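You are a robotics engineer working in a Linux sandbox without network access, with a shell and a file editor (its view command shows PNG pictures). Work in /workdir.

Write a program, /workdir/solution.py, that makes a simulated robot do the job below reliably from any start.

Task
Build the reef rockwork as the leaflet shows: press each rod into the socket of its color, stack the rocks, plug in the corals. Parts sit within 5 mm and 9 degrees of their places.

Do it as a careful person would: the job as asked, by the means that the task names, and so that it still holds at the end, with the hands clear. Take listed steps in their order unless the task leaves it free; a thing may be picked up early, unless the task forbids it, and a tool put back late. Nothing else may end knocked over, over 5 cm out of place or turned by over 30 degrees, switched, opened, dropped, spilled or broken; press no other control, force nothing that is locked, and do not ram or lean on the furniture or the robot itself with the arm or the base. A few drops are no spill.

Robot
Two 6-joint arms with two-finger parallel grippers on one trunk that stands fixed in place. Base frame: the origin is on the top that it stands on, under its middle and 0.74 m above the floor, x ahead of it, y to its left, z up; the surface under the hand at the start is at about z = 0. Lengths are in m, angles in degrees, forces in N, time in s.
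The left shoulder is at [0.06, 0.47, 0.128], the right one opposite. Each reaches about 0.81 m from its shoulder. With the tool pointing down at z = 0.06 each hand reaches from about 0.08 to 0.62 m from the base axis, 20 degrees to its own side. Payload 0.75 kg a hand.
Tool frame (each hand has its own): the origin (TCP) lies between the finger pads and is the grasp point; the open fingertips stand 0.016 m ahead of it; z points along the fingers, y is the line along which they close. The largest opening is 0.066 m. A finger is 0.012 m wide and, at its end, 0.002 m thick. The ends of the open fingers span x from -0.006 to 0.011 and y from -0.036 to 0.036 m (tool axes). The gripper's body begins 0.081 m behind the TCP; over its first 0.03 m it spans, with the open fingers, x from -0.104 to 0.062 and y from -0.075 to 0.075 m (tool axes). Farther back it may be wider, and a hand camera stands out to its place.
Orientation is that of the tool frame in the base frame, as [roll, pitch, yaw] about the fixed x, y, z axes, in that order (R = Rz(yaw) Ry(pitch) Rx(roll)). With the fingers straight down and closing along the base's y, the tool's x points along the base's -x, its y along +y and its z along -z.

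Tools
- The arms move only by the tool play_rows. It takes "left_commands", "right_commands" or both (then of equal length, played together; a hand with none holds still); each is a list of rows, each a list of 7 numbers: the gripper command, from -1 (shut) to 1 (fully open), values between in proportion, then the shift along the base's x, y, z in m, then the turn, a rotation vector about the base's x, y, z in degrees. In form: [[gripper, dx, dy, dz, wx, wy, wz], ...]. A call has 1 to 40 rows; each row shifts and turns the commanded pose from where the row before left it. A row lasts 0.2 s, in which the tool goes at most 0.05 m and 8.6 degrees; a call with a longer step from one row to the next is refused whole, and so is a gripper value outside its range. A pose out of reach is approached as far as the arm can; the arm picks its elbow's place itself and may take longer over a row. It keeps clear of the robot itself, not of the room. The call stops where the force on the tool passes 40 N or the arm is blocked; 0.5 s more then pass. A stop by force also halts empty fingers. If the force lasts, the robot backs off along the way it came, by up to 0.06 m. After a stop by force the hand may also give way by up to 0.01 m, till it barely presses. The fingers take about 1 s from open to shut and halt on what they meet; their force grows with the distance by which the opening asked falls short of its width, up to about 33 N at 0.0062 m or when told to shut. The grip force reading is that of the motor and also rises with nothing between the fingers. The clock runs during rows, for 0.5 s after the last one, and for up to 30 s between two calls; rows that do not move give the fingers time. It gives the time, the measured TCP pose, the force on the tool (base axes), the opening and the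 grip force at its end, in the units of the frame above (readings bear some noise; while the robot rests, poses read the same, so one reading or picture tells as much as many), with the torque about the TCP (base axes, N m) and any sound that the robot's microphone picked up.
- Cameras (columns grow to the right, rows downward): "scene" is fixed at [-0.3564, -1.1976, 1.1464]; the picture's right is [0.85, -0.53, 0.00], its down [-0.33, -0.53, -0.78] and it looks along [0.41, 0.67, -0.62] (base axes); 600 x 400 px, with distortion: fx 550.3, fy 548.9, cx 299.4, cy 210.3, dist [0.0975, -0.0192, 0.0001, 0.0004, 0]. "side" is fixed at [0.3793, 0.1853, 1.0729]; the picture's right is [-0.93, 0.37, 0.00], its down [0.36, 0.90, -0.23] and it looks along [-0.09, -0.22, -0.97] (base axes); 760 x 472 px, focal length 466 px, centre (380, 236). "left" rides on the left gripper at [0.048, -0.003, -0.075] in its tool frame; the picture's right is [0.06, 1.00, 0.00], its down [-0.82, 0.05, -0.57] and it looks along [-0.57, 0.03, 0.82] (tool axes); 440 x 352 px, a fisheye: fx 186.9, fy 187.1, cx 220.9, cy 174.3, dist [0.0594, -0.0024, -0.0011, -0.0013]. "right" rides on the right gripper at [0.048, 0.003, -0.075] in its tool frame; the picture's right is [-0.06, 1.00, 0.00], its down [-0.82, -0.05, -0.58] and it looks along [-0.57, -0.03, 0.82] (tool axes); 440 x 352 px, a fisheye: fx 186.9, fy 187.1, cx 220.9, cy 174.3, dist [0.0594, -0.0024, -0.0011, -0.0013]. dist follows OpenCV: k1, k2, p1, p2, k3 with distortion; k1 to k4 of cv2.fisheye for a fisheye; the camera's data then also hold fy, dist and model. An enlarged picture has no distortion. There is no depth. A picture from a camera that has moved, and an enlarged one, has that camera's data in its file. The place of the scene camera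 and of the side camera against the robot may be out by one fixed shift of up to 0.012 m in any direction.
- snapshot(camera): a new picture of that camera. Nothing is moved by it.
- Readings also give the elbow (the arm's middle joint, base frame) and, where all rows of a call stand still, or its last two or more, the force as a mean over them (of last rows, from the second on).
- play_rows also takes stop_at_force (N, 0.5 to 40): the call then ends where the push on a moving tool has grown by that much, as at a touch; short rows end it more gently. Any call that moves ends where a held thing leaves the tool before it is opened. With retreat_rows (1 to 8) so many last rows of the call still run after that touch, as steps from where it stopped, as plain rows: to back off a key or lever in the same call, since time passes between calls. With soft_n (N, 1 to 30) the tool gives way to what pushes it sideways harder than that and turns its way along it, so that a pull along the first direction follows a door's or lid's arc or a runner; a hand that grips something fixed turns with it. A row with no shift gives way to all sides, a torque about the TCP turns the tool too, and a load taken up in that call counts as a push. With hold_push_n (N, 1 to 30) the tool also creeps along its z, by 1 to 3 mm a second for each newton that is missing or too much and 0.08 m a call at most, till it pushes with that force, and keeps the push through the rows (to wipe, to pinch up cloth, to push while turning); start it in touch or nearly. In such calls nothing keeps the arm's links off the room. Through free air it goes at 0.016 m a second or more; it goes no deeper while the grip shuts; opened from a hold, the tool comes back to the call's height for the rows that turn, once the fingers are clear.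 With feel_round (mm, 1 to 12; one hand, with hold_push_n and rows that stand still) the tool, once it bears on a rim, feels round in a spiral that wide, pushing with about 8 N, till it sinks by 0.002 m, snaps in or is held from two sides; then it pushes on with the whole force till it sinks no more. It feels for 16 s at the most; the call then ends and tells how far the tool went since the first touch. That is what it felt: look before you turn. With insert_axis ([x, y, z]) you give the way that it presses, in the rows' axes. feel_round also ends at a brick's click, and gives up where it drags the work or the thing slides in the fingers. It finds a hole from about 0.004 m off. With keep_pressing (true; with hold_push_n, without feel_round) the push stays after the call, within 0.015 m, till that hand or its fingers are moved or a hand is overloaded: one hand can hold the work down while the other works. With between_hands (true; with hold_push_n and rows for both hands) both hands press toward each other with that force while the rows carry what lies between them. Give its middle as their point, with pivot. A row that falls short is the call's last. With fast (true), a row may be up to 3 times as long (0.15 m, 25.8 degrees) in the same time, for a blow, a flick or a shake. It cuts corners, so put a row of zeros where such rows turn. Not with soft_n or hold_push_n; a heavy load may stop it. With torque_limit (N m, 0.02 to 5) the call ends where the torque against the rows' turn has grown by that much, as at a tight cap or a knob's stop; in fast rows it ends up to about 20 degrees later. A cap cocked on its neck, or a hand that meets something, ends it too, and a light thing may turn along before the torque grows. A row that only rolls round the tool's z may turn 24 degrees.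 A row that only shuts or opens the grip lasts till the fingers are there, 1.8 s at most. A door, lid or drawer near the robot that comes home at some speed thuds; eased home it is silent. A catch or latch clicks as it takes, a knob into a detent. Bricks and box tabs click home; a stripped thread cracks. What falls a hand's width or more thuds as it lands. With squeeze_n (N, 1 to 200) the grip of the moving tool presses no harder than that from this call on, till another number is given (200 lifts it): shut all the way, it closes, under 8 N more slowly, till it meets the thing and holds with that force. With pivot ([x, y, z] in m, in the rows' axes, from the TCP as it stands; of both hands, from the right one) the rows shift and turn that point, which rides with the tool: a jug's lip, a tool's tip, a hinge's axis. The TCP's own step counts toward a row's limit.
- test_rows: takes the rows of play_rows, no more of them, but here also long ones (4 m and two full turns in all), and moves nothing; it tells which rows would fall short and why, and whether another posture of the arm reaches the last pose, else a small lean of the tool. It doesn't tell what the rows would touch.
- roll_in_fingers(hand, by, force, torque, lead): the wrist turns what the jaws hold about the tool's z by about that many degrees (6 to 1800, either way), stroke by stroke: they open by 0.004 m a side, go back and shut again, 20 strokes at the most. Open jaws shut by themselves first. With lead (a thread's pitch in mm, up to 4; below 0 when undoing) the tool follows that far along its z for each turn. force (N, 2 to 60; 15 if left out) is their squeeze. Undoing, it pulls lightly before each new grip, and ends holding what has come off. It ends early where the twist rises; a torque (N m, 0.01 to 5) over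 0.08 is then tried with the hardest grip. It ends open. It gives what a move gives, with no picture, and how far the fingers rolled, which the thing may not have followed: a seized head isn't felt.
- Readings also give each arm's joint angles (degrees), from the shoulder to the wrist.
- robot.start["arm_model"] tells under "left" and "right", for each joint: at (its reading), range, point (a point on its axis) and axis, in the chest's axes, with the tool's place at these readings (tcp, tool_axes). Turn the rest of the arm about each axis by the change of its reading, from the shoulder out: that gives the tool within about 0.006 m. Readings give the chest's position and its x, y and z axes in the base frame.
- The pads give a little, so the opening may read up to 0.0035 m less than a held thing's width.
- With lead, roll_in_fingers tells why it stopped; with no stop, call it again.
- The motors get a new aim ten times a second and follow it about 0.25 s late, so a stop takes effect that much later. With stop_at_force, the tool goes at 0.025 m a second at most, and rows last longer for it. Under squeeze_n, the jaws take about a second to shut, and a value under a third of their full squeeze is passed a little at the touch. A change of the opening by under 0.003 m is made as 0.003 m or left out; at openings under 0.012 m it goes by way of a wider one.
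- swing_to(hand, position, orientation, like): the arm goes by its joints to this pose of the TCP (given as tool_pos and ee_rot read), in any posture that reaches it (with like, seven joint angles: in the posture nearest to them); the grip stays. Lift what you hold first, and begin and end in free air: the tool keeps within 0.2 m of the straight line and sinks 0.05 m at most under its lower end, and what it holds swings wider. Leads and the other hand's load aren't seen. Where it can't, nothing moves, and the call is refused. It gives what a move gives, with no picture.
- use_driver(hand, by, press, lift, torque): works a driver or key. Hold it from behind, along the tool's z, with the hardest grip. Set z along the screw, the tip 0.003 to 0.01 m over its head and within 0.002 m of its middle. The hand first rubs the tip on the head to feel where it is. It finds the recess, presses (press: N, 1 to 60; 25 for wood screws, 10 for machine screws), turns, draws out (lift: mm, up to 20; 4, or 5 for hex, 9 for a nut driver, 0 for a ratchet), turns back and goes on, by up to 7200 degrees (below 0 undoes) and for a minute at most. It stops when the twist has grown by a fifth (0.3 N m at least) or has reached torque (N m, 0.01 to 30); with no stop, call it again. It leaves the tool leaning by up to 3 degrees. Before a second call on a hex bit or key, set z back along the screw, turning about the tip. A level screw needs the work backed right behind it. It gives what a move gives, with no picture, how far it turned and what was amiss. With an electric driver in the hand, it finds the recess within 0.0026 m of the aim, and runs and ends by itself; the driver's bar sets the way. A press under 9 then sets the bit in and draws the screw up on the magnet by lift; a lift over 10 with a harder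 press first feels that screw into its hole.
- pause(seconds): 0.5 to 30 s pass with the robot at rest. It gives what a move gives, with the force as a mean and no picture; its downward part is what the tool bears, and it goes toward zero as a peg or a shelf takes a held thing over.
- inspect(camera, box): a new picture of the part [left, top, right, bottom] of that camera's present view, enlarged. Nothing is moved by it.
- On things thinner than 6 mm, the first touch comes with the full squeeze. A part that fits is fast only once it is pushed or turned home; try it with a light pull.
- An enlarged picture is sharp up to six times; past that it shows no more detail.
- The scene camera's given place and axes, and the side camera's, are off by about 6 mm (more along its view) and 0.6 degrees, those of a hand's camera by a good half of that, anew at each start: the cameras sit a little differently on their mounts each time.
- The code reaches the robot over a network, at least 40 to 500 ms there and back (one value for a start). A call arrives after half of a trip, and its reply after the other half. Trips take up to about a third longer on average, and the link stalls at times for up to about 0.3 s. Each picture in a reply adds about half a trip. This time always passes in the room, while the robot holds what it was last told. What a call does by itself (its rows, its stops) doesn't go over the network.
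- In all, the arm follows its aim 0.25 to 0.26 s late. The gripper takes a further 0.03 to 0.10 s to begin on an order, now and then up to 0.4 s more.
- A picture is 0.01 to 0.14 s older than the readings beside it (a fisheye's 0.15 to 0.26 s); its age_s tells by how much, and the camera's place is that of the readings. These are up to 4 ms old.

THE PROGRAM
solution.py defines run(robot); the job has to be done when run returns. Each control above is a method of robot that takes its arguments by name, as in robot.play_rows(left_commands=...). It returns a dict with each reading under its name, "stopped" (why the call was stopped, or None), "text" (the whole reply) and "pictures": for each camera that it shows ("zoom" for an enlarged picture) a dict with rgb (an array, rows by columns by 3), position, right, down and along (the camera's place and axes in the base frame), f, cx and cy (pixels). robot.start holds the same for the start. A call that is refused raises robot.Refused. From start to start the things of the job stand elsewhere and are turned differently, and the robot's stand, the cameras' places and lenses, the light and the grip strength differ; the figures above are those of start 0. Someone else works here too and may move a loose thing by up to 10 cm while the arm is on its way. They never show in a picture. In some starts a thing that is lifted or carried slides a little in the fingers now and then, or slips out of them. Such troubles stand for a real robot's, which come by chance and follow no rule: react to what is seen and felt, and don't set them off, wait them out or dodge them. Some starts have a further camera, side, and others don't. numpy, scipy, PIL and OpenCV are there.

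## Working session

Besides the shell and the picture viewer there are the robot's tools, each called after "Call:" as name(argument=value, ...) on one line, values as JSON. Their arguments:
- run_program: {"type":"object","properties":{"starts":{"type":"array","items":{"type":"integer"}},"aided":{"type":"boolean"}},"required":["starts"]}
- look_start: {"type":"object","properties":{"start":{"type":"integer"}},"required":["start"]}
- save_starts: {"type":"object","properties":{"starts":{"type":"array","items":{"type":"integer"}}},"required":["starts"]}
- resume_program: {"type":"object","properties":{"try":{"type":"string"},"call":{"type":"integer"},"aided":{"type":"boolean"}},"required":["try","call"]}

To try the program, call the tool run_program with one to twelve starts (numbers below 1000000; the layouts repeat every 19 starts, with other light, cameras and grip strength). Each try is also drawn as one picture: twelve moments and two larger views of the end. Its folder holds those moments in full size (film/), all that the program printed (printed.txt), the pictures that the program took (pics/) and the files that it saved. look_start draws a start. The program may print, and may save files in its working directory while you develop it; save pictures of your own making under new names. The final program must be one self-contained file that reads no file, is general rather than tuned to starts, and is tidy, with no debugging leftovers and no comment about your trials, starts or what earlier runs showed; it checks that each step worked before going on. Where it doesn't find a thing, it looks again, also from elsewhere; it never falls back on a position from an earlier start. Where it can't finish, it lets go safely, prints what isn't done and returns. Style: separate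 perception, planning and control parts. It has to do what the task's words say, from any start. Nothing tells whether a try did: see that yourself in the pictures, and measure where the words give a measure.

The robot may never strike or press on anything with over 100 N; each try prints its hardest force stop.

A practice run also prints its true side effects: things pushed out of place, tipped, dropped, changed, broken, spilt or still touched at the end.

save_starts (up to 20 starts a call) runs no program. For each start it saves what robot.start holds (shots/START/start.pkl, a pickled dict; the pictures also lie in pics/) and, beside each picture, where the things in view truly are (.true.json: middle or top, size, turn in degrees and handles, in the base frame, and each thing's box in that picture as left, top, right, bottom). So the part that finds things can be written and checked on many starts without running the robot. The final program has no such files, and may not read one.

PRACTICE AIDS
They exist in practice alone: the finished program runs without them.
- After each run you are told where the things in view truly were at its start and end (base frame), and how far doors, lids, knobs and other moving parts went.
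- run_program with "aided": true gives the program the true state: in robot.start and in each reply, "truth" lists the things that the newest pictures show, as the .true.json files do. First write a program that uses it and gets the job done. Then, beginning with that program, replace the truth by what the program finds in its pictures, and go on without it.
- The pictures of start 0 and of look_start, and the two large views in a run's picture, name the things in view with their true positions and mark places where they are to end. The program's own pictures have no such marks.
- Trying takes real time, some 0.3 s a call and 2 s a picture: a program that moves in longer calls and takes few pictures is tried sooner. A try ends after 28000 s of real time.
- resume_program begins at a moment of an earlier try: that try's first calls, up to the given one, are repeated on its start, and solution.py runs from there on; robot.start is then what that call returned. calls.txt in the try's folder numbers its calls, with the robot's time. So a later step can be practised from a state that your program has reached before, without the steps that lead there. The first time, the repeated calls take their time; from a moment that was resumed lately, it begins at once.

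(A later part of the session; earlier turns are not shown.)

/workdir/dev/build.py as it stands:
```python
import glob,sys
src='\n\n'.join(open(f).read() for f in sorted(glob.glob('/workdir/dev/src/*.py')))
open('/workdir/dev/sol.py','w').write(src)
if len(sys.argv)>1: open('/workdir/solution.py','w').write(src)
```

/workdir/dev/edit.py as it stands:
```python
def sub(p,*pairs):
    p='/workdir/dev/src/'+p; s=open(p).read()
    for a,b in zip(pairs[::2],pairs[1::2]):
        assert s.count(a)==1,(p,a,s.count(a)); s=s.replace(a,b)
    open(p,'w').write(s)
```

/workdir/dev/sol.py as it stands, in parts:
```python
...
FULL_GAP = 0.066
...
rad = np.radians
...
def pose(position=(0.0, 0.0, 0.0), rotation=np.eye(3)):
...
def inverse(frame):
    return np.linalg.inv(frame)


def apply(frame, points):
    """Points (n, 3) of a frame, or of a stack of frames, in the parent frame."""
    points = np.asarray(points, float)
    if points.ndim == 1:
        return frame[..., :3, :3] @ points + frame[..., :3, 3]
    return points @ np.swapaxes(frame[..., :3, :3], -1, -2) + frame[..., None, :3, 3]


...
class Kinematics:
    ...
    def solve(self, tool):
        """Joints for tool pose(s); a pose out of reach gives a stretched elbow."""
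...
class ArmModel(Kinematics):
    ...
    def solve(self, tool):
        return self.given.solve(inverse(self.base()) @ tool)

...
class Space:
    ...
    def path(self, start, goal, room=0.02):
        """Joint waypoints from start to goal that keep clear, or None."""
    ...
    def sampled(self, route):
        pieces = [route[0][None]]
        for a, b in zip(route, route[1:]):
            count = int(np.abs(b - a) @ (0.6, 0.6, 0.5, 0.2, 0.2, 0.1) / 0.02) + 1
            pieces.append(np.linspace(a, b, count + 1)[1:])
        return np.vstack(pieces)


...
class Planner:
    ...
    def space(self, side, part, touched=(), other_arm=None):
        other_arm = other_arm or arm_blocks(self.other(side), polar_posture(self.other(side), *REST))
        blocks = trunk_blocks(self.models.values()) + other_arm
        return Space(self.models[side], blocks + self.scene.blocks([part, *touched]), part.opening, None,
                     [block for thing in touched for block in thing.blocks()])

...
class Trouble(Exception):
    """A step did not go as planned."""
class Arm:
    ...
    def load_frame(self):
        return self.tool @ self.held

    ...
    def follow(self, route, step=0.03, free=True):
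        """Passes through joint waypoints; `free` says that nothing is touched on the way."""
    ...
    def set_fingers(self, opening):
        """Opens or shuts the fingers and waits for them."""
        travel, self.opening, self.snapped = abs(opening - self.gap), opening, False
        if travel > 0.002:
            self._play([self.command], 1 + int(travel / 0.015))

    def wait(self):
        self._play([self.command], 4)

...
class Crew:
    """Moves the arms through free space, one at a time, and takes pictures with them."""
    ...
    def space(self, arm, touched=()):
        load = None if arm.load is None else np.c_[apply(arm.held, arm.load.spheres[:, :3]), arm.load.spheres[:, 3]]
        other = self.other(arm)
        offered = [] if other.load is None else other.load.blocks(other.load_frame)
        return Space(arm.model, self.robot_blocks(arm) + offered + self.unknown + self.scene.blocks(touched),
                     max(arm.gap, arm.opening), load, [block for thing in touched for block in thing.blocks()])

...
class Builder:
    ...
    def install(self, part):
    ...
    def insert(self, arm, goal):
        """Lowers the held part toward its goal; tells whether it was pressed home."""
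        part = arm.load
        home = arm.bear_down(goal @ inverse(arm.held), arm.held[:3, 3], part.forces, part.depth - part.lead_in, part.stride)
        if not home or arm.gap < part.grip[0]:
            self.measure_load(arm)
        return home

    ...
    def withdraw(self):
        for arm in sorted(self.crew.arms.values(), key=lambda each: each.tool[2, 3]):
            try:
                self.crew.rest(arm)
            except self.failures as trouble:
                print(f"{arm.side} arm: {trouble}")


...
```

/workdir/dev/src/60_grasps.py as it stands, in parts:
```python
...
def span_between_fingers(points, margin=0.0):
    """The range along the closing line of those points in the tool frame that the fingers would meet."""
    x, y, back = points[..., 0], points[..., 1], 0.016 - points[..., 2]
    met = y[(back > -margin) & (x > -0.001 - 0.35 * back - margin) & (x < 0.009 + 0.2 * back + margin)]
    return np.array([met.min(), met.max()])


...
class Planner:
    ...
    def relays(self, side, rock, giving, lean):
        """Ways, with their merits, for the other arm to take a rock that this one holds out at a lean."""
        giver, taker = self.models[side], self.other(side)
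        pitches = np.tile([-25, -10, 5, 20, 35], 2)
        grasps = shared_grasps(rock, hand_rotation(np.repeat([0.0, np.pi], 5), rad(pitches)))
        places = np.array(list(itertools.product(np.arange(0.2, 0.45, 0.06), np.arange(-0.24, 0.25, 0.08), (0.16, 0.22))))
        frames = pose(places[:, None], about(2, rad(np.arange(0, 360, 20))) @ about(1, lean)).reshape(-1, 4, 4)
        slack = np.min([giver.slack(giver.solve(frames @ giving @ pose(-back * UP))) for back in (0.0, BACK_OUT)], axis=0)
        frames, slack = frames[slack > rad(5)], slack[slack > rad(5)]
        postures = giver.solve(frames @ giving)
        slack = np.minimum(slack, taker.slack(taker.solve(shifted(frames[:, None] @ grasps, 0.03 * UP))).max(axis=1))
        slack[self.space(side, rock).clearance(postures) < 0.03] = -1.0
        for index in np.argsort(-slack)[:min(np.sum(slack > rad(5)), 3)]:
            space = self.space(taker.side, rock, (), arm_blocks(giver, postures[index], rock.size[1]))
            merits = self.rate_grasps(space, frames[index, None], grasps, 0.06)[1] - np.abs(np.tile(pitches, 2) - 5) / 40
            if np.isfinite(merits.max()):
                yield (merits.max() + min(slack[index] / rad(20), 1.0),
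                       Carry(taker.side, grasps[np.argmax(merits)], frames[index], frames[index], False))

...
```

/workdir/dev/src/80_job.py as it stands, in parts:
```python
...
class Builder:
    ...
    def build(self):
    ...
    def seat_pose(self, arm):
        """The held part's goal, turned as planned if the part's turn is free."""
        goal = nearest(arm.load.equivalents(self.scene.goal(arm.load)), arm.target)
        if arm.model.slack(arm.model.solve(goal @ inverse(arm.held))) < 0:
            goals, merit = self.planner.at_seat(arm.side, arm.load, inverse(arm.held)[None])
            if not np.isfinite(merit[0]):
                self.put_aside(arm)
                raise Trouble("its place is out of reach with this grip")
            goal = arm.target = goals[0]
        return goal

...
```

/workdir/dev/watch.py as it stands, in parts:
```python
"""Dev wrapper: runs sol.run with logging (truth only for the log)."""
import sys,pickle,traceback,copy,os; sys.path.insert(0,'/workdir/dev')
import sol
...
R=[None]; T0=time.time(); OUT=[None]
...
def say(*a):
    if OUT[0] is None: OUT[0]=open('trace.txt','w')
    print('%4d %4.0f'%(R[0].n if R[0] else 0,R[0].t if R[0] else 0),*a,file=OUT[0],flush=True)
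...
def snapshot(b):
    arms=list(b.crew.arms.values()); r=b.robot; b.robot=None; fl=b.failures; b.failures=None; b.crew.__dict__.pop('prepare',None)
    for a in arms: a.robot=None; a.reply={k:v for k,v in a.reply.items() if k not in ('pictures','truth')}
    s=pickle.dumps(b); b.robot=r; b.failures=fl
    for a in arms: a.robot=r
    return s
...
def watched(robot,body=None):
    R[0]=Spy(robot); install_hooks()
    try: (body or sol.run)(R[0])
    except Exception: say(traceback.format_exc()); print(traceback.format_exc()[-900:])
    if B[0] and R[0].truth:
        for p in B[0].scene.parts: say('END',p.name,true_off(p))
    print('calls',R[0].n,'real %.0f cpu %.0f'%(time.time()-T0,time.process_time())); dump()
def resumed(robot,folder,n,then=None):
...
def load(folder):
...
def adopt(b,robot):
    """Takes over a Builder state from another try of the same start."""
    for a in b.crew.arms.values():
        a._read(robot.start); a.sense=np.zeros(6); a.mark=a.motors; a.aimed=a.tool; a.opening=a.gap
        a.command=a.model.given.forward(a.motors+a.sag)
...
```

```bash
cd /workdir && cat > /tmp/e.py <<'E'
import sys; sys.path.insert(0,'/workdir/dev')
from edit import sub
sub('60_grasps.py','''        pitches = np.tile([-25, -10, 5, 20, 35], 2)
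''','''        span = span_between_fingers(apply(inverse(giving), rock.surface))
        giving, pitches = giving @ pose((0.0, span.mean(), 0.0)), np.tile([-25, -10, 5, 20, 35], 2)
''','postures[index], rock.size[1])','postures[index], np.ptp(span))')
E
python3 /tmp/e.py; python3 dev/build.py; cat > solution.py <<'E'
import sys; sys.path.insert(0,'/workdir/dev')
import watch
def run(robot):
    def then(b):
        b.install(b.undone[0]); b.withdraw()
    watch.resumed(robot,'028_start1007',427,then)
E
```

```text
(no output)
```

Call:
resume_program(try="028_start1007", call=427, aided=true)

```text
start 1007: the program ran to its end; ended at 934 s after 107 calls; force stops 0; side effects: none; picture: runs/034_start1007/film.png
truly, at the start (base frame, m): rock base plate middle [0.242, -0.013, 0.009], turned 70.0 degrees; white rock middle [0.56, -0.303, 0.021], turned 79.0 degrees; beige rock middle [0.15, -0.32, 0.021], turned -23.0 degrees; purple rock middle [0.444, -0.369, 0.025], turned -147.0 degrees; pink rock middle [0.074, 0.281, 0.016], turned 34.0 degrees; grey rock middle [0.416, 0.276, 0.018], turned 1.0 degrees; long arch rock middle [0.427, 0.104, 0.015], turned -96.0 degrees; teal staghorn coral middle [0.428, -0.235, 0.028], turned 28.0 degrees; orange polyp coral middle [0.407, -0.14, 0.019], turned -71.0 degrees; green brain coral middle [0.241, -0.299, 0.013], turned -75.0 degrees; orange rod middle [0.267, 0.337, 0.06], turned -95.0 degrees; yellow rod middle [0.262, 0.282, 0.044], turned -95.0 degrees; green rod middle [0.272, 0.391, 0.051], turned -95.0 degrees; frag holder middle [0.311, -0.286, 0.014], turned -93.0 degrees; leaflet middle [0.582, 0.063, 0.133], turned -88.0 degrees; rod holder middle [0.267, 0.337, 0.014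], turned -95.0 degrees
truly, at the end (base frame, m): rock base plate middle [0.242, -0.013, 0.009], turned 70.0 degrees; white rock middle [0.21, -0.102, 0.039], turned 70.0 degrees; beige rock middle [0.248, 0.001, 0.039], turned 73.0 degrees; purple rock middle [0.277, 0.086, 0.043], turned 71.0 degrees; pink rock middle [0.21, -0.102, 0.106], turned 71.0 degrees; grey rock middle [0.416, 0.276, 0.018], turned 1.0 degrees; long arch rock middle [0.229, -0.05, 0.075], turned -110.0 degrees; teal staghorn coral middle [0.428, -0.235, 0.028], turned 28.0 degrees; orange polyp coral middle [0.407, -0.14, 0.019], turned -71.0 degrees; green brain coral middle [0.241, -0.299, 0.013], turned -75.0 degrees; orange rod middle [0.21, -0.103, 0.056], turned -127.0 degrees; yellow rod middle [0.247, 0.001, 0.04], turned -111.0 degrees; green rod middle [0.277, 0.085, 0.047], turned -140.0 degrees; rod holder middle [0.267, 0.339, 0.014], turned -95.0 degrees; frag holder middle [0.311, -0.286, 0.014], turned -93.0 degrees
492 pink rock: its place is out of reach with this grip
calls 534 real 711 cpu 15
```

```bash
cd /workdir && cut -c1-190 runs/034_start1007/trace.txt | grep -v END; cat /tmp/vh.py
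```

```text
 427    0 == pink rock real 520
 427    0  carry left pitch -151 roll 4 STOP [260. 160.] 2s
 431  764  track pink rock a0.91 s1.00 n276 d [0.3 1.  0.2] err [ 3.5 -1.3 -0.2] tilt 175/180 yaw 1 [0, 1]
 431  764  track plate a0.00 s0.00 n0 d [0. 0. 0.] err [ 3.4 -1.   0. ] tilt 0/0 yaw 0 [0, 1]
 431  764  track holder a0.97 s0.50 n110 d [ 0.1  2.2 -0.2]  [0, 1]
 431  764  carry left pitch -151 roll 5 STOP [260. 160.] 3s
 433  769  close a0.85 s1.00 n138 d [-0.1 -0.5 -0.2] err [ 3.5 -1.3 -0.4] tilt 176/180 yaw 1 2
 435  772  settle [0.4 0.1 0.6]
 439  778  SLID
 439  778  held a0.97 s0.55 n60 gap 45.8 d [-1.   0.8  0.1] [ 3.   6.1 -1.6] err [ 4.6 -2.9  0.5] tilt 176/180 yaw 1 3
 441  787  held a0.97 s0.54 n59 gap 45.8 d [-0.   0.1  0.1] [ 0.5  0.  -0.2] err [4.2 0.6 1.7] tilt 47/51 yaw -2 4
 443  794  close a0.97 s0.91 n125 d [-0.3 -2.   2.5] err [ 3.6 -0.2  1.1] tilt 50/51 yaw -1 5
 447  801  settle [-0.3 -0.   0.8]
 455  813  held a0.97 s0.70 n97 gap 45.0 d [-0.  -0.8  1.7] [ 0.3 -0.6 -0.5] err [3.  0.1 1.4] tilt 50/51 yaw -0 6
 459  827  held a0.90 s0.70 n97 gap 44.6 d [-0.3 -0.8  1.9] [ 0.3 -0.5 -0.4] err [ 4.5 -0.  -0.1] tilt 0/1 yaw -0 7
 466  835  down [-1.5  0.6 16.8] 0:1(0.1 0.7 13.6) 0:1(-0.9 0.7 9.4) 0:-0(-0.6 0.6 6.4) 0:2(0.1 0.7 4.0) 0:17(0.2 0.8 3.9) 0:2(0.3 0.7 4.0)
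 468  839 == pink rock real 612
 468  839  carry right pitch -25 roll 0  0s
 472  843  track pink rock a0.97 s1.00 n276 d [ 0.4 -0.2 -0. ] err [ 4.6 -0.4 -0. ] tilt 0/0 yaw -1 [8, 9]
 472  843  carry right pitch -25 roll 0  0s
 474  846  close a1.00 s1.00 n138 d [-0.2  0.1 -0.2] err [ 4.4 -0.4 -0.2] tilt 0/0 yaw -1 10
 476  849  settle [ 0.2  0.8 -0.2]
 481  856  held a1.00 s0.74 n102 gap 46.6 d [-0.  -0.2  0. ] [ 0.5 -0.5 -0.9] err [ 3.4 -0.4 -0.4] tilt 1/0 yaw 0 11
 483  858  held a1.00 s0.73 n101 gap 46.6 d [ 0.  -0.1  0.1] [ 0.3 -0.4 -1. ] err [ 3.7 -0.4 -0.3] tilt 0/1 yaw 0 12
 490  866  down [-1.  -0.4 16.8] 0:0(1.2 -0.5 14.0) 0:0(0.5 -0.4 10.8) 0:1(-0.1 -0.5 7.7) 0:0(-0.7 -0.6 4.4) 0:7(-1.0 -0.7 3.8) 0:0(-1.0 -0.7 3.8)
 492  869 PRINT pink rock: its place is out of reach with this grip
 495  874 == pink rock real 645
 495  874  carry right pitch -0 roll -8  0s
 499  879  track pink rock a0.97 s1.00 n276 d [ 0.5  0.1 -0.8] err [ 4.4 -0.5 -0.8] tilt 0/0 yaw 0 [13, 14]
 499  879  carry right pitch -0 roll -8  0s
 501  881  close a0.97 s1.00 n138 d [0.2 0.  0.7] err [ 4.5 -0.4 -0.1] tilt 1/0 yaw -0 15
 504  887  settle [ 0.6 -0.8  0.5]
 509  893  held a0.95 s0.75 n103 gap 46.6 d [-0.  -0.6  0.4] [-0.1 -0.3 -0.3] err [ 4.2 -0.  -0.5] tilt 1/0 yaw -0 16
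 513  901  plate a0.97 s0.15 n157 err [ 2.9 -1.1 -0. ] tilt 0/0 yaw 0 [17, 18]
 513  901  built orange rod a1.00 s0.36 n71 d [0.2 0.1 0.3] err [ 3.2 -0.5  0.3] tilt 0/0 [17, 18]
 516  904  held a0.95 s0.75 n103 gap 46.6 d [ 0.2 -0.6  0.2] [ 0.1 -0.2 -0.3] err [ 3.4 -1.7 -0.4] tilt 0/1 yaw -0 20
 519  910  settle [-0.2 -0.3 -0.1]
 527  918  down [-0.2 -0.3 19.9] 0:1(-0.1 -0.5 17.6) 0:1(0.2 0.2 14.6) 0:0(0.6 0.2 12.2) 0:2(0.3 -0.1 9.8) 0:1(0.6 0.2 1.1) 0:6(0.5 0.4 0.2) 0:6(0.5 0.5 0.1) 0:-0(0.6 0.5 0.1)
 533  929  built pink rock a0.96 s0.99 n273 d [ 0.3 -0.3  0.1] err [ 3.2 -1.7  0.1] tilt 1/0 yaw -0 [21, 22]
 533  929  check True 0.5 0.1 0.7 TRUE [ 0.4 -0.4  0. ] t0 y0
import sys; sys.path.insert(0,'/workdir/dev')
from watch import *
import plot
# folder view ids: raw view with the fit that used it and the mask's border
L=load(sys.argv[1]); ims=[]
for i in map(int,sys.argv[2:]):
    v=L['V'][i]; im=v.rgb.copy()
    cs,_=cv2.findContours(v.clear.astype(np.uint8),cv2.RETR_LIST,cv2.CHAIN_APPROX_NONE); cv2.drawContours(im,cs,-1,(0,255,255),1)
    rs=[r for r in L['fits'] if i in r['views'] and r['fit'] and len(r['views'])<4]
    for r in rs[:1]:
        sc,t=scene_of(r); im=overlay(v,t.contours(r['fit'].frame,v.eye),im)
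    if v.lens.fisheye: im=im[:,44:396]
    ims.append(cv2.resize(im,(400,400),interpolation=cv2.INTER_AREA))
plot.grid(ims,min(len(ims),4 if len(ims)>6 else 3),'/tmp/a.png')
```

View /workdir/runs/034_start1007/film.png

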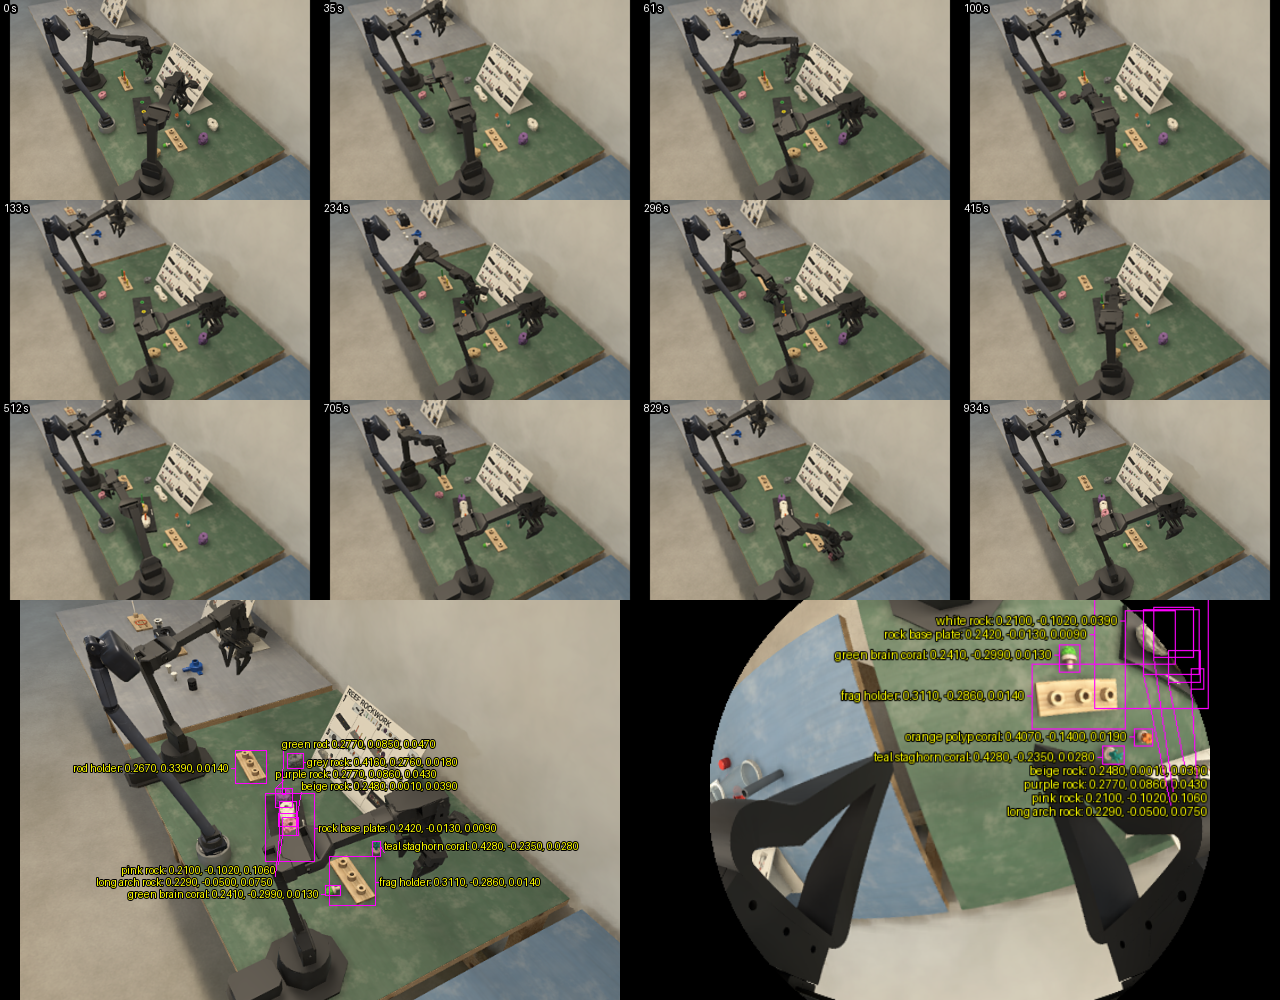

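```bash
cd /workdir; cat > /tmp/e.py <<'E'
import sys; sys.path.insert(0,'/workdir/dev')
from edit import sub
sub('80_job.py','''arm.model.solve(goal @ inverse(arm.held))) < 0:''','''arm.model.solve(goal @ inverse(arm.held))) < -rad(1.5):''')
E
python3 /tmp/e.py; python3 dev/build.py; cat > solution.py <<'E'
import sys; sys.path.insert(0,'/workdir/dev')
import watch
from watch import *
def run(robot):
    def then(b):
        adopt(b,robot); b.build(); b.withdraw()
    watch.resumed(robot,'032_start1008',529,then)
E
```

```text
(no output)
```

Call:
resume_program(try="031_start1008", call=536, aided=true)

```text
start 1008: the program ran to its end; ended at 1124 s after 77 calls; force stops 0; side effects: none; picture: runs/035_start1008/film.png
truly, at the start (base frame, m): rock base plate middle [0.321, 0.067, 0.009], turned -128.0 degrees; white rock middle [0.078, -0.131, 0.021], turned -41.0 degrees; beige rock middle [0.164, -0.341, 0.021], turned 66.0 degrees; purple rock middle [0.424, -0.259, 0.025], turned -59.0 degrees; pink rock middle [0.363, 0.326, 0.016], turned 30.0 degrees; grey rock middle [0.522, 0.392, 0.018], turned 96.0 degrees; long arch rock middle [0.279, 0.544, 0.015], turned -14.0 degrees; teal staghorn coral middle [0.259, -0.27, 0.028], turned 62.0 degrees; orange polyp coral middle [0.11, 0.047, 0.019], turned -55.0 degrees; green brain coral middle [0.25, -0.415, 0.022], turned -19.0 degrees; orange rod middle [0.192, 0.35, 0.06], turned -115.0 degrees; yellow rod middle [0.168, 0.3, 0.044], turned -115.0 degrees; green rod middle [0.215, 0.399, 0.051], turned -115.0 degrees; frag holder middle [0.33, -0.24, 0.014], turned -90.0 degrees; leaflet middle [0.586, 0.105, 0.133], turned -87.0 degrees; rod holder middle [0.192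, 0.35, 0.014], turned -115.0 degrees
truly, at the end (base frame, m): rock base plate middle [0.321, 0.067, 0.009], turned -128.0 degrees; white rock middle [0.378, 0.143, 0.039], turned -129.0 degrees; beige rock middle [0.312, 0.056, 0.039], turned -128.0 degrees; purple rock middle [0.257, -0.015, 0.043], turned -128.0 degrees; pink rock middle [0.379, 0.141, 0.106], turned -128.0 degrees; grey rock middle [0.259, -0.015, 0.086], turned -128.0 degrees; long arch rock middle [0.345, 0.099, 0.075], turned -128.0 degrees; teal staghorn coral middle [0.379, 0.142, 0.135], turned -30.0 degrees; orange polyp coral middle [0.312, 0.056, 0.094], turned -1.0 degrees; green brain coral middle [0.258, -0.015, 0.111], turned 73.0 degrees; rod holder middle [0.191, 0.35, 0.014], turned -115.0 degrees; frag holder middle [0.33, -0.24, 0.014], turned -90.0 degrees
calls 606 real 189 cpu 15
```

```bash
cd /workdir && cut -c1-230 runs/035_start1008/trace.txt | grep -v "END [a-z]* ro"
```

```text
 529    0 == green brain coral real 0
 529    0  carry right pitch 10 roll 0  1s
 533  985  track green brain coral a0.00 s1.00 n163 d [0. 0. 0.] err [-52.8  52.9  -0.5] tilt 0/180 [0, 1]
 533  985 locate green brain coral a0.86 s0.94 n177 err [-3.2 -0.2 -1.2] tilt 177/180 1s [0, 1]
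 533  985  carry right pitch 150 roll 0 STOP [165. 110.] 2s
 536  994  close a1.00 s1.00 n88 d [ 0.2 -0.1 -0.2] err [-3.  -0.3 -1.4] tilt 177/180 2
 539  999  settle [ 0.1 -0.3  0.3]
 543 1005  held a1.00 s0.45 n40 gap 24.0 d [0.3 0.  0.3] [-0. -0. -0.] err [-2.4 -0.6 -0.9] tilt 177/179 3
 545 1014  held a0.80 s0.46 n41 gap 24.0 d [-0.  -0.2  0.6] [-0.  0. -0.] err [-0.1 -0.3  0.2] tilt 100/97 4
 552 1023  down [-2.1  0.4 14. ] 0:1(3.5 -0.9 10.0) 0:2(2.8 0.2 5.7) 0:2(2.8 0.4 2.8) 0:5(2.8 0.8 2.8) 2:7(2.8 1.0 2.7) 0:-0(2.7 1.0 3.0)
 554 1027 == green brain coral real 47
 554 1027  carry left pitch 68 roll 0  1s
 560 1047  track green brain coral a0.91 s1.00 n203 d [-1.3  1.8  1.7] err [-1.4  0.2  0.4] tilt 103/103 [5, 6]
 560 1047  track plate a0.73 s0.67 n892 d [-0.   0.2  0. ] err [-1.5 -0.3  0. ] tilt 0/0 yaw -0 [5, 6]
 560 1047  carry left pitch 68 roll 0  1s
 563 1055  close a0.98 s1.00 n103 d [-0.1 -0.2  0.4] err [-1.6  0.1  0.8] tilt 103/103 7
 564 1057  settle [ 0.2  0.2 -1.9]
 568 1063  held a1.00 s0.59 n60 gap 24.4 d [ 0.1  1.1 -0.8] [-0.3  0.7  0.6] err [-1.5  0.3  1.7] tilt 104/102 8
 572 1071  plate a0.87 s0.28 n374 err [-0.8  0.2  0. ] tilt 0/0 yaw -0 [9, 10]
 572 1071  built grey rock a0.90 s0.92 n254 d [-0.2 -0.1  0.4] err [-2.6 -0.5 -0. ] tilt 1/0 yaw 1 [9, 10]
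 575 1075  held a0.95 s0.59 n61 gap 24.4 d [ 0.2  1.1 -1.1] [-0.3  0.6  0.5] err [-3.5 -0.8  0.3] tilt 0/2 12
 577 1079  settle [ 0.8 -0.   0.8]
 595 1102  down [ 0.8 -0.  19.8] 0:1(0.7 -0.4 15.8) 0:2(0.7 -0.1 13.4) 0:3(0.5 -0.7 12.7) 5:7(-0.9 -0.8 8.0) 0:4(-0.7 -1.1 8.1) 5:10(-0.8 -1.3 7.6) 10:11(-1.4 -1.6 6.5) 10:13(-1.3 -1.3 5.0) 10:13(-1.5 -1.2 3.2) 10:13(-1.4 -1.1 0.7
 601 1111  plugged green brain coral a0.94 s0.76 n134 d [ 1.8 -0.7 -0.1] err [-1.7 -0.5 -0.6] tilt 1/0 [13, 14]
 601 1111  check True 2.0 -0.1 0.7 TRUE [-1.6  0.8  0.5] t0
 605 1117  built teal staghorn coral a0.81 s0.79 n167 d [2.3 0.2 0.7] err [1.8 0.1 0.4] tilt 1/1 [15, 16]
 605 1117  built orange polyp coral a0.66 s0.95 n159 d [1.1 0.8 0.6] err [-1.7 -0.8  0.4] tilt 1/0 [15, 16]
 605 1117  built green brain coral a0.85 s0.92 n154 d [ 1.9 -1.   2.3] err [ 0.2 -1.5  1.7] tilt 1/0 [15, 16]
 606 1124 END long arch rock [ 0.  -0.8  0. ] t0 y0
 606 1124 END teal staghorn coral [ 0.2 -0.5  0.5] t1
 606 1124 END orange polyp coral [-0.8 -0.3  0. ] t0
 606 1124 END green brain coral [-1.6  0.8  0.5] t0
```

```bash
cd /workdir; for f in runs/0{2,3}*/trace.txt; do grep -B3 -A2 -E "left the tool|slipped" $f | cut -c1-150 | sed "s|^|$(echo $f | cut -c6-18) |"; done | head -70; echo; grep -hc "" runs/02[2-8]*/trace.txt | wc -l; grep -h "\*\* moved" runs/02[2-8]*/trace.txt runs/032*/trace.txt | cut -c1-150 | head -30
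```

```text
023_start1024  238  407  down [ 0.2 -0.  14.4] 0:5(0.5 -0.9 12.0) 0:8(1.8 -3.2 12.0) 5:2(-0.3 0.8 11.5) 10:6(0.2 0.3 11.5) 0:-2(0.5 0.4 13.1)
023_start1024  239  407  SLID
023_start1024  239  407  held a0.96 s0.33 n28 gap 7.6 d [-5.5  1.1  2.3] [ 0.5 -5.  -0.1] err [ 7.9  0.1 -3.2] tilt 4/1 71
023_start1024  243  412 !! stopped in row 2 (left hand): the held thing left the tool; the commanded pose is now the measured one ['stopped in row 2 (left hand): th
023_start1024  244  413  down [ 1.8 -2.6 10.8] 0:4(2.1 -0.1 9.4) 0:5(2.9 -1.6 9.4) 5:5(2.6 -1.1 9.3) 10:1(0.8 2.0 3.6) 0:0(4.2 2.9 -0.0)
023_start1024  245  413 PRINT green rod: it slipped out of the fingers
023_start1024  249  420 == green rod real 534
023_start1024  274  456 locate green rod a0.90 s0.81 n378 err [ 8.3  0.2 -1. ] tilt 86/90 1s 
027_start1010   82  208  settle [ 0.7 -0.1 -0.1]
027_start1010   84  211  down [-2.1  1.7  0.4] 0:-0(-2.5 2.3 1.1)
027_start1010   87  215  held a0.95 s0.56 n64 gap 8.7 d [ 0.7  0.8 -0.1] [-0.3  0.5  0.1] err [ 2.4  0.6 -0.9] tilt 0/0 36
027_start1010   88  220 !! stopped in row 11 (left hand): the held thing left the tool; the commanded pose is now the measured one ['stopped in row 11 (left hand): 
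027_start1010   88  220 PRINT orange rod: the left arm was stopped: stopped in row 11 (left hand): the held thing left the tool; the commanded pose is now the measu
027_start1010   92  227 == orange rod real 235
027_start1010  117  268 locate orange rod a0.97 s1.00 n495 err [0.6 1.1 0.4] tilt 74/106 1s 
027_start1010 --
027_start1010  283  555 ** moved yellow rod [0.249, 0.03, 0.102] -49.0 22 -> [0.302, 0.078, 0.097] -35.0 21
027_start1010  284  555  plate a0.08 s0.09 n79 err [-24.6 -34.3 -54. ] tilt 0/21 yaw -13 [85, 86]
027_start1010  284  555  supports FAIL
027_start1010  285  559 !! stopped in row 5 (left hand): the held thing left the tool; the commanded pose is now the measured one ['stopped in row 5 (left hand): th
027_start1010  285  559 ** moved rock base plate [0.3, 0.078, 0.063] 1.0 21 -> [0.364, 0.132, 0.027] 26.0 18
027_start1010  285  559 ** moved orange rod [0.194, 0.077, 0.072] -116.0 159 -> [0.284, 0.077, 0.071] -94.0 162
027_start1010  285  559 ** moved yellow rod [0.302, 0.078, 0.097] -35.0 21 -> [0.381, 0.13, 0.057] -6.0 18
027_start1010  285  559 PRINT green rod: the left arm was stopped: stopped in row 5 (left hand): the held thing left the tool; the commanded pose is now the measure
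027_start1010  288  564 == green rod real 529
027_start1010  313  606 locate green rod a0.60 s1.00 n378 err [ -0.   -1.2 -15.5] tilt 5/20 1s 
027_start1010 --
027_start1010  399  776 ** moved long arch rock [0.265, 0.429, 0.015] -118.0 0 -> [0.239, 0.433, 0.015] -78.0 0
027_start1010  399  776 ** moved orange rod [0.308, 0.138, 0.072] 148.0 159 -> [0.246, 0.486, 0.098] -99.0 119
027_start1010  399  776 ** moved yellow rod [0.298, 0.03, 0.096] -131.0 21 -> [0.313, 0.492, 0.187] -48.0 61
027_start1010  401  778 !! stopped in row 5 (left hand): the held thing left the tool; the commanded pose is now the measured one ['heard: thud', 'stopped in row 5 
027_start1010  401  778 ** moved rock base plate [0.333, 0.495, 0.159] 5.0 61 -> [0.44, 0.512, 0.009] 5.0 0
027_start1010  401  778 ** moved orange rod [0.246, 0.486, 0.098] -99.0 119 -> [0.345, 0.503, 0.056] -114.0 180
027_start1010  401  778 ** moved yellow rod [0.313, 0.492, 0.187] -48.0 61 -> [0.455, 0.513, 0.04] -29.0 0
027_start1010  401  778 PRINT green rod: the left arm was stopped: stopped in row 5 (left hand): the held thing left the tool; the commanded pose is now the measure
027_start1010  404  784 == green rod real 733
027_start1010  429  823 locate green rod a0.79 s0.67 n250 err [ 4.6 -2.2 -0.1] tilt 2/0 1s 
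027_start1010 --
027_start1010  453  879 ** moved rock base plate [0.341, 0.074, 0.08] -79.0 27 -> [0.303, 0.515, 0.174] 9.0 61
027_start1010  453  879 ** moved orange rod [0.31, 0.175, 0.086] 168.0 153 -> [0.217, 0.5, 0.113] -94.0 119
027_start1010  453  879 ** moved yellow rod [0.334, 0.071, 0.114] -112.0 27 -> [0.283, 0.511, 0.202] -44.0 61
027_start1010  455  882 !! stopped in row 6 (left hand): the held thing left the tool; the commanded pose is now the measured one ['heard: thud', 'stopped in row 6 
027_start1010  455  882 ** moved rock base plate [0.304, 0.515, 0.174] 9.0 62 -> [0.538, 0.452, 0.009] -2.0 0
027_start1010  455  882 ** moved orange rod [0.219, 0.5, 0.112] -94.0 118 -> [0.443, 0.455, 0.056] -121.0 180
027_start1010  455  882 ** moved yellow rod [0.284, 0.511, 0.202] -44.0 62 -> [0.553, 0.451, 0.04] -36.0 0
027_start1010  455  882 PRINT green rod: the left arm was stopped: stopped in row 6 (left hand): the held thing left the tool; the commanded pose is now the measure
027_start1010  458  888 == green rod real 810
027_start1010  483  925 locate green rod a0.14 s0.44 n200 err [ 19.9 -31.5 -41.7] tilt 87/0 2s 
027_start1010 --
027_start1010  540 1039 ** moved rock base plate [0.291, 0.32, 0.174] -56.0 71 -> [0.099, 0.211, 0.162] -75.0 60
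027_start1010  540 1039 ** moved orange rod [0.236, 0.373, 0.101] -139.0 109 -> [0.08, 0.298, 0.103] 176.0 120
027_start1010  540 1039 ** moved yellow rod [0.27, 0.332, 0.199] -104.0 71 -> [0.096, 0.231, 0.191] -131.0 60
027_start1010  542 1042 !! stopped in row 3 (left hand): the held thing left the tool; the commanded pose is now the measured one ['heard: thud', 'stopped in row 3 
027_start1010  542 1042 ** moved rock base plate [0.103, 0.212, 0.162] -79.0 60 -> [0.088, 0.171, 0.013] -64.0 4
027_start1010  542 1042 ** moved orange rod [0.086, 0.299, 0.103] 176.0 120 -> [0.043, 0.254, 0.06] 178.0 176
027_start1010  542 1042 ** moved yellow rod [0.099, 0.231, 0.19] -132.0 60 -> [0.093, 0.156, 0.044] -97.0 4
027_start1010  542 1042 PRINT green rod: the left arm was stopped: stopped in row 3 (left hand): the held thing left the tool; the commanded pose is now the measure
027_start1010  545 1047 == green rod real 936
027_start1010  568 1088 locate green rod a0.98 s0.77 n238 err [ 1.   0.8 -0.5] tilt 4/4 1s 
027_start1010 --
027_start1010  586 1129 ** moved rock base plate [0.088, 0.17, 0.013] -64.0 4 -> [0.089, 0.16, 0.027] -65.0 7
027_start1010  586 1129 ** moved yellow rod [0.093, 0.156, 0.044] -97.0 4 -> [0.093, 0.15, 0.06] -99.0 7
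027_start1010  587 1129  held a0.75 s0.53 n53 gap 9.3 d [ 4.2 -4.3 -1.8] [ 3.1  2.7 -1.2] err [-1.4 -0.4  1. ] tilt 6/7 193
027_start1010  588 1135 !! stopped in row 17 (right hand): the held thing left the tool; the commanded pose is now the measured one ['heard: pop, thud', 'stopped in
027_start1010  588 1135 ** moved rock base plate [0.089, 0.16, 0.027] -65.0 7 -> [0.239, 0.043, 0.055] 1.0 122
027_start1010  588 1135 ** moved grey rock [0.379, 0.078, 0.018] 58.0 0 -> [0.727, 0.509, 0.018] -105.0 0
027_start1010 --
027_start1010  588 1135 ** moved yellow rod [0.093, 0.15, 0.06] -99.0 7 -> [0.254, 0.069, 0.039] 20.0 122
027_start1010  588 1135 ** moved leaflet [0.606, -0.09, 0.133] -92.0 0 -> [0.701, -0.085, 0.133] -102.0 0
027_start1010  588 1135 ** moved rod holder [0.174, 0.215, 0.014] -56.0 0 -> [0.171, 0.201, 0.014] -56.0 0

14
 214  399 ** moved white rock [0.56, -0.303, 0.021] 79.0 0 -> [0.56, -0.349, 0.021] 77.0 0
 215  399 ** moved white rock [0.56, -0.349, 0.021] 77.0 0 -> [0.561, -0.391, 0.021] 74.0 0
 354  751 ** moved long arch rock [0.334, 0.354, 0.015] -92.0 0 -> [0.314, 0.41, 0.015] -92.0 0
 505 1060 ** moved pink rock [0.228, 0.185, 0.106] -82.0 0 -> [0.227, 0.184, 0.119] -81.0 1
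 506 1062 ** moved pink rock [0.227, 0.184, 0.119] -81.0 1 -> [0.315, 0.123, 0.14] -68.0 6
 508 1066 ** moved pink rock [0.314, 0.123, 0.141] -68.0 6 -> [0.195, 0.186, 0.177] -66.0 6
 510 1071 ** moved pink rock [0.196, 0.186, 0.177] -66.0 6 -> [0.28, 0.05, 0.165] -88.0 20
 514 1079 ** moved pink rock [0.279, 0.048, 0.165] -88.0 20 -> [0.176, 0.206, 0.169] -87.0 10
 516 1082 ** moved pink rock [0.176, 0.206, 0.17] -87.0 10 -> [0.224, 0.175, 0.138] -70.0 3
 518 1088 ** moved pink rock [0.224, 0.175, 0.138] -70.0 3 -> [0.234, 0.146, 0.181] -154.0 32
 522 1097 ** moved pink rock [0.229, 0.144, 0.179] -153.0 32 -> [0.318, 0.113, 0.13] -86.0 12
 524 1100 ** moved pink rock [0.318, 0.113, 0.13] -86.0 12 -> [0.186, 0.189, 0.16] -61.0 5
 526 1106 ** moved pink rock [0.186, 0.189, 0.16] -61.0 5 -> [0.082, 0.195, 0.042] -44.0 4
 528 1109 ** moved pink rock [0.081, 0.195, 0.041] -44.0 4 -> [0.08, 0.2, 0.016] -46.0 1
 546 1158 ** moved pink rock [0.081, 0.197, 0.016] -46.0 0 -> [0.082, 0.197, 0.07] -46.0 0
 548 1164 ** moved pink rock [0.082, 0.196, 0.07] -46.0 0 -> [0.326, 0.216, 0.137] 22.0 8
 550 1168 ** moved pink rock [0.326, 0.216, 0.137] 22.0 8 -> [0.172, 0.152, 0.121] -9.0 2
 552 1174 ** moved pink rock [0.172, 0.152, 0.12] -9.0 2 -> [0.171, 0.096, 0.158] -65.0 13
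 554 1178 ** moved pink rock [0.171, 0.096, 0.158] -65.0 13 -> [0.237, 0.11, 0.167] -16.0 14
 556 1183 ** moved pink rock [0.238, 0.111, 0.167] -16.0 14 -> [0.165, 0.116, 0.127] -3.0 7
 558 1188 ** moved pink rock [0.165, 0.116, 0.127] -3.0 7 -> [0.27, 0.21, 0.123] 6.0 16
 560 1193 ** moved pink rock [0.27, 0.21, 0.123] 6.0 16 -> [0.222, 0.071, 0.156] -36.0 7
 562 1197 ** moved pink rock [0.223, 0.07, 0.157] -36.0 7 -> [0.251, 0.135, 0.164] 11.0 14
 564 1203 ** moved pink rock [0.25, 0.135, 0.164] 11.0 14 -> [0.161, 0.162, 0.129] -7.0 7
 566 1206 ** moved pink rock [0.16, 0.162, 0.129] -7.0 7 -> [0.323, 0.178, 0.125] -2.0 11
 568 1212 ** moved pink rock [0.324, 0.178, 0.125] -2.0 11 -> [0.256, 0.108, 0.155] -42.0 14
 570 1215 ** moved pink rock [0.257, 0.108, 0.155] -42.0 14 -> [0.269, 0.085, 0.162] 6.0 6
 572 1221 ** moved pink rock [0.269, 0.086, 0.162] 6.0 6 -> [0.379, 0.081, 0.04] 22.0 20
 574 1224 ** moved pink rock [0.379, 0.081, 0.04] 22.0 20 -> [0.377, 0.079, 0.021] 23.0 23
 577 1229 ** moved teal staghorn coral [0.387, 0.068, 0.049] -147.0 42 -> [0.378, 0.08, 0.05] -150.0 26
```

```bash
cd /workdir && cat >> dev/watch.py <<'E'
def chaos(seed,p=0.5,kinds=None):
    """Dev stress test: lets parts fall out of the fingers on their way."""
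    rng=np.random.default_rng(seed); plan={}
    tr=Crew.travel
    def travel(crew,arm,goal):
        part=arm.load
        if part is not None and (kinds is None or isinstance(part,kinds)):
            if part.name not in plan: plan[part.name]=int(rng.choice([1,1,1,2,3])) if rng.random()<p else -1
            plan[part.name]-=1
            if plan[part.name]==0:
                sp=crew.space(arm); route=sp.path(arm.joints,goal)
                if route is not None:
                    S=sp.sampled(route); k=int(rng.integers(1,max(len(S)-1,2)))
                    arm.follow(S[1:k+1][::-2][::-1],step=0.04)
                    say('CHAOS drop',part.name,'from',arm.load_frame[:3,3]*1e3)
                    arm.opening=min(arm.gap+0.008,FULL_GAP); arm.follow(S[k:k+6][::-2][::-1],step=0.04); arm.wait(); arm.set_fingers(0.0)
                    R[0].snapshot(camera='scene'); t=R[0].truth[part.name]; say('CHAOS lands',t['centre'],t['yaw'],t['tilt'])
                    raise Trouble('dropped on purpose')
        return tr(crew,arm,goal)
    Crew.travel=travel
E
cat > dev/run_chaos.py <<'E'
import sys; sys.path.insert(0,'/workdir/dev')
import watch
def run(robot):
    watch.chaos(int(1e4*sum(abs(x) for x in robot.start['left_tool_pos']+robot.start['right_tool_pos'])))
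    watch.watched(robot)
E
cp dev/run_chaos.py solution.py; python3 -c "
import pickle; s=pickle.load(open('shots/0/start.pkl','rb')); print(type(s['left_tool_pos']))"
```

```text
<class 'list'>
```

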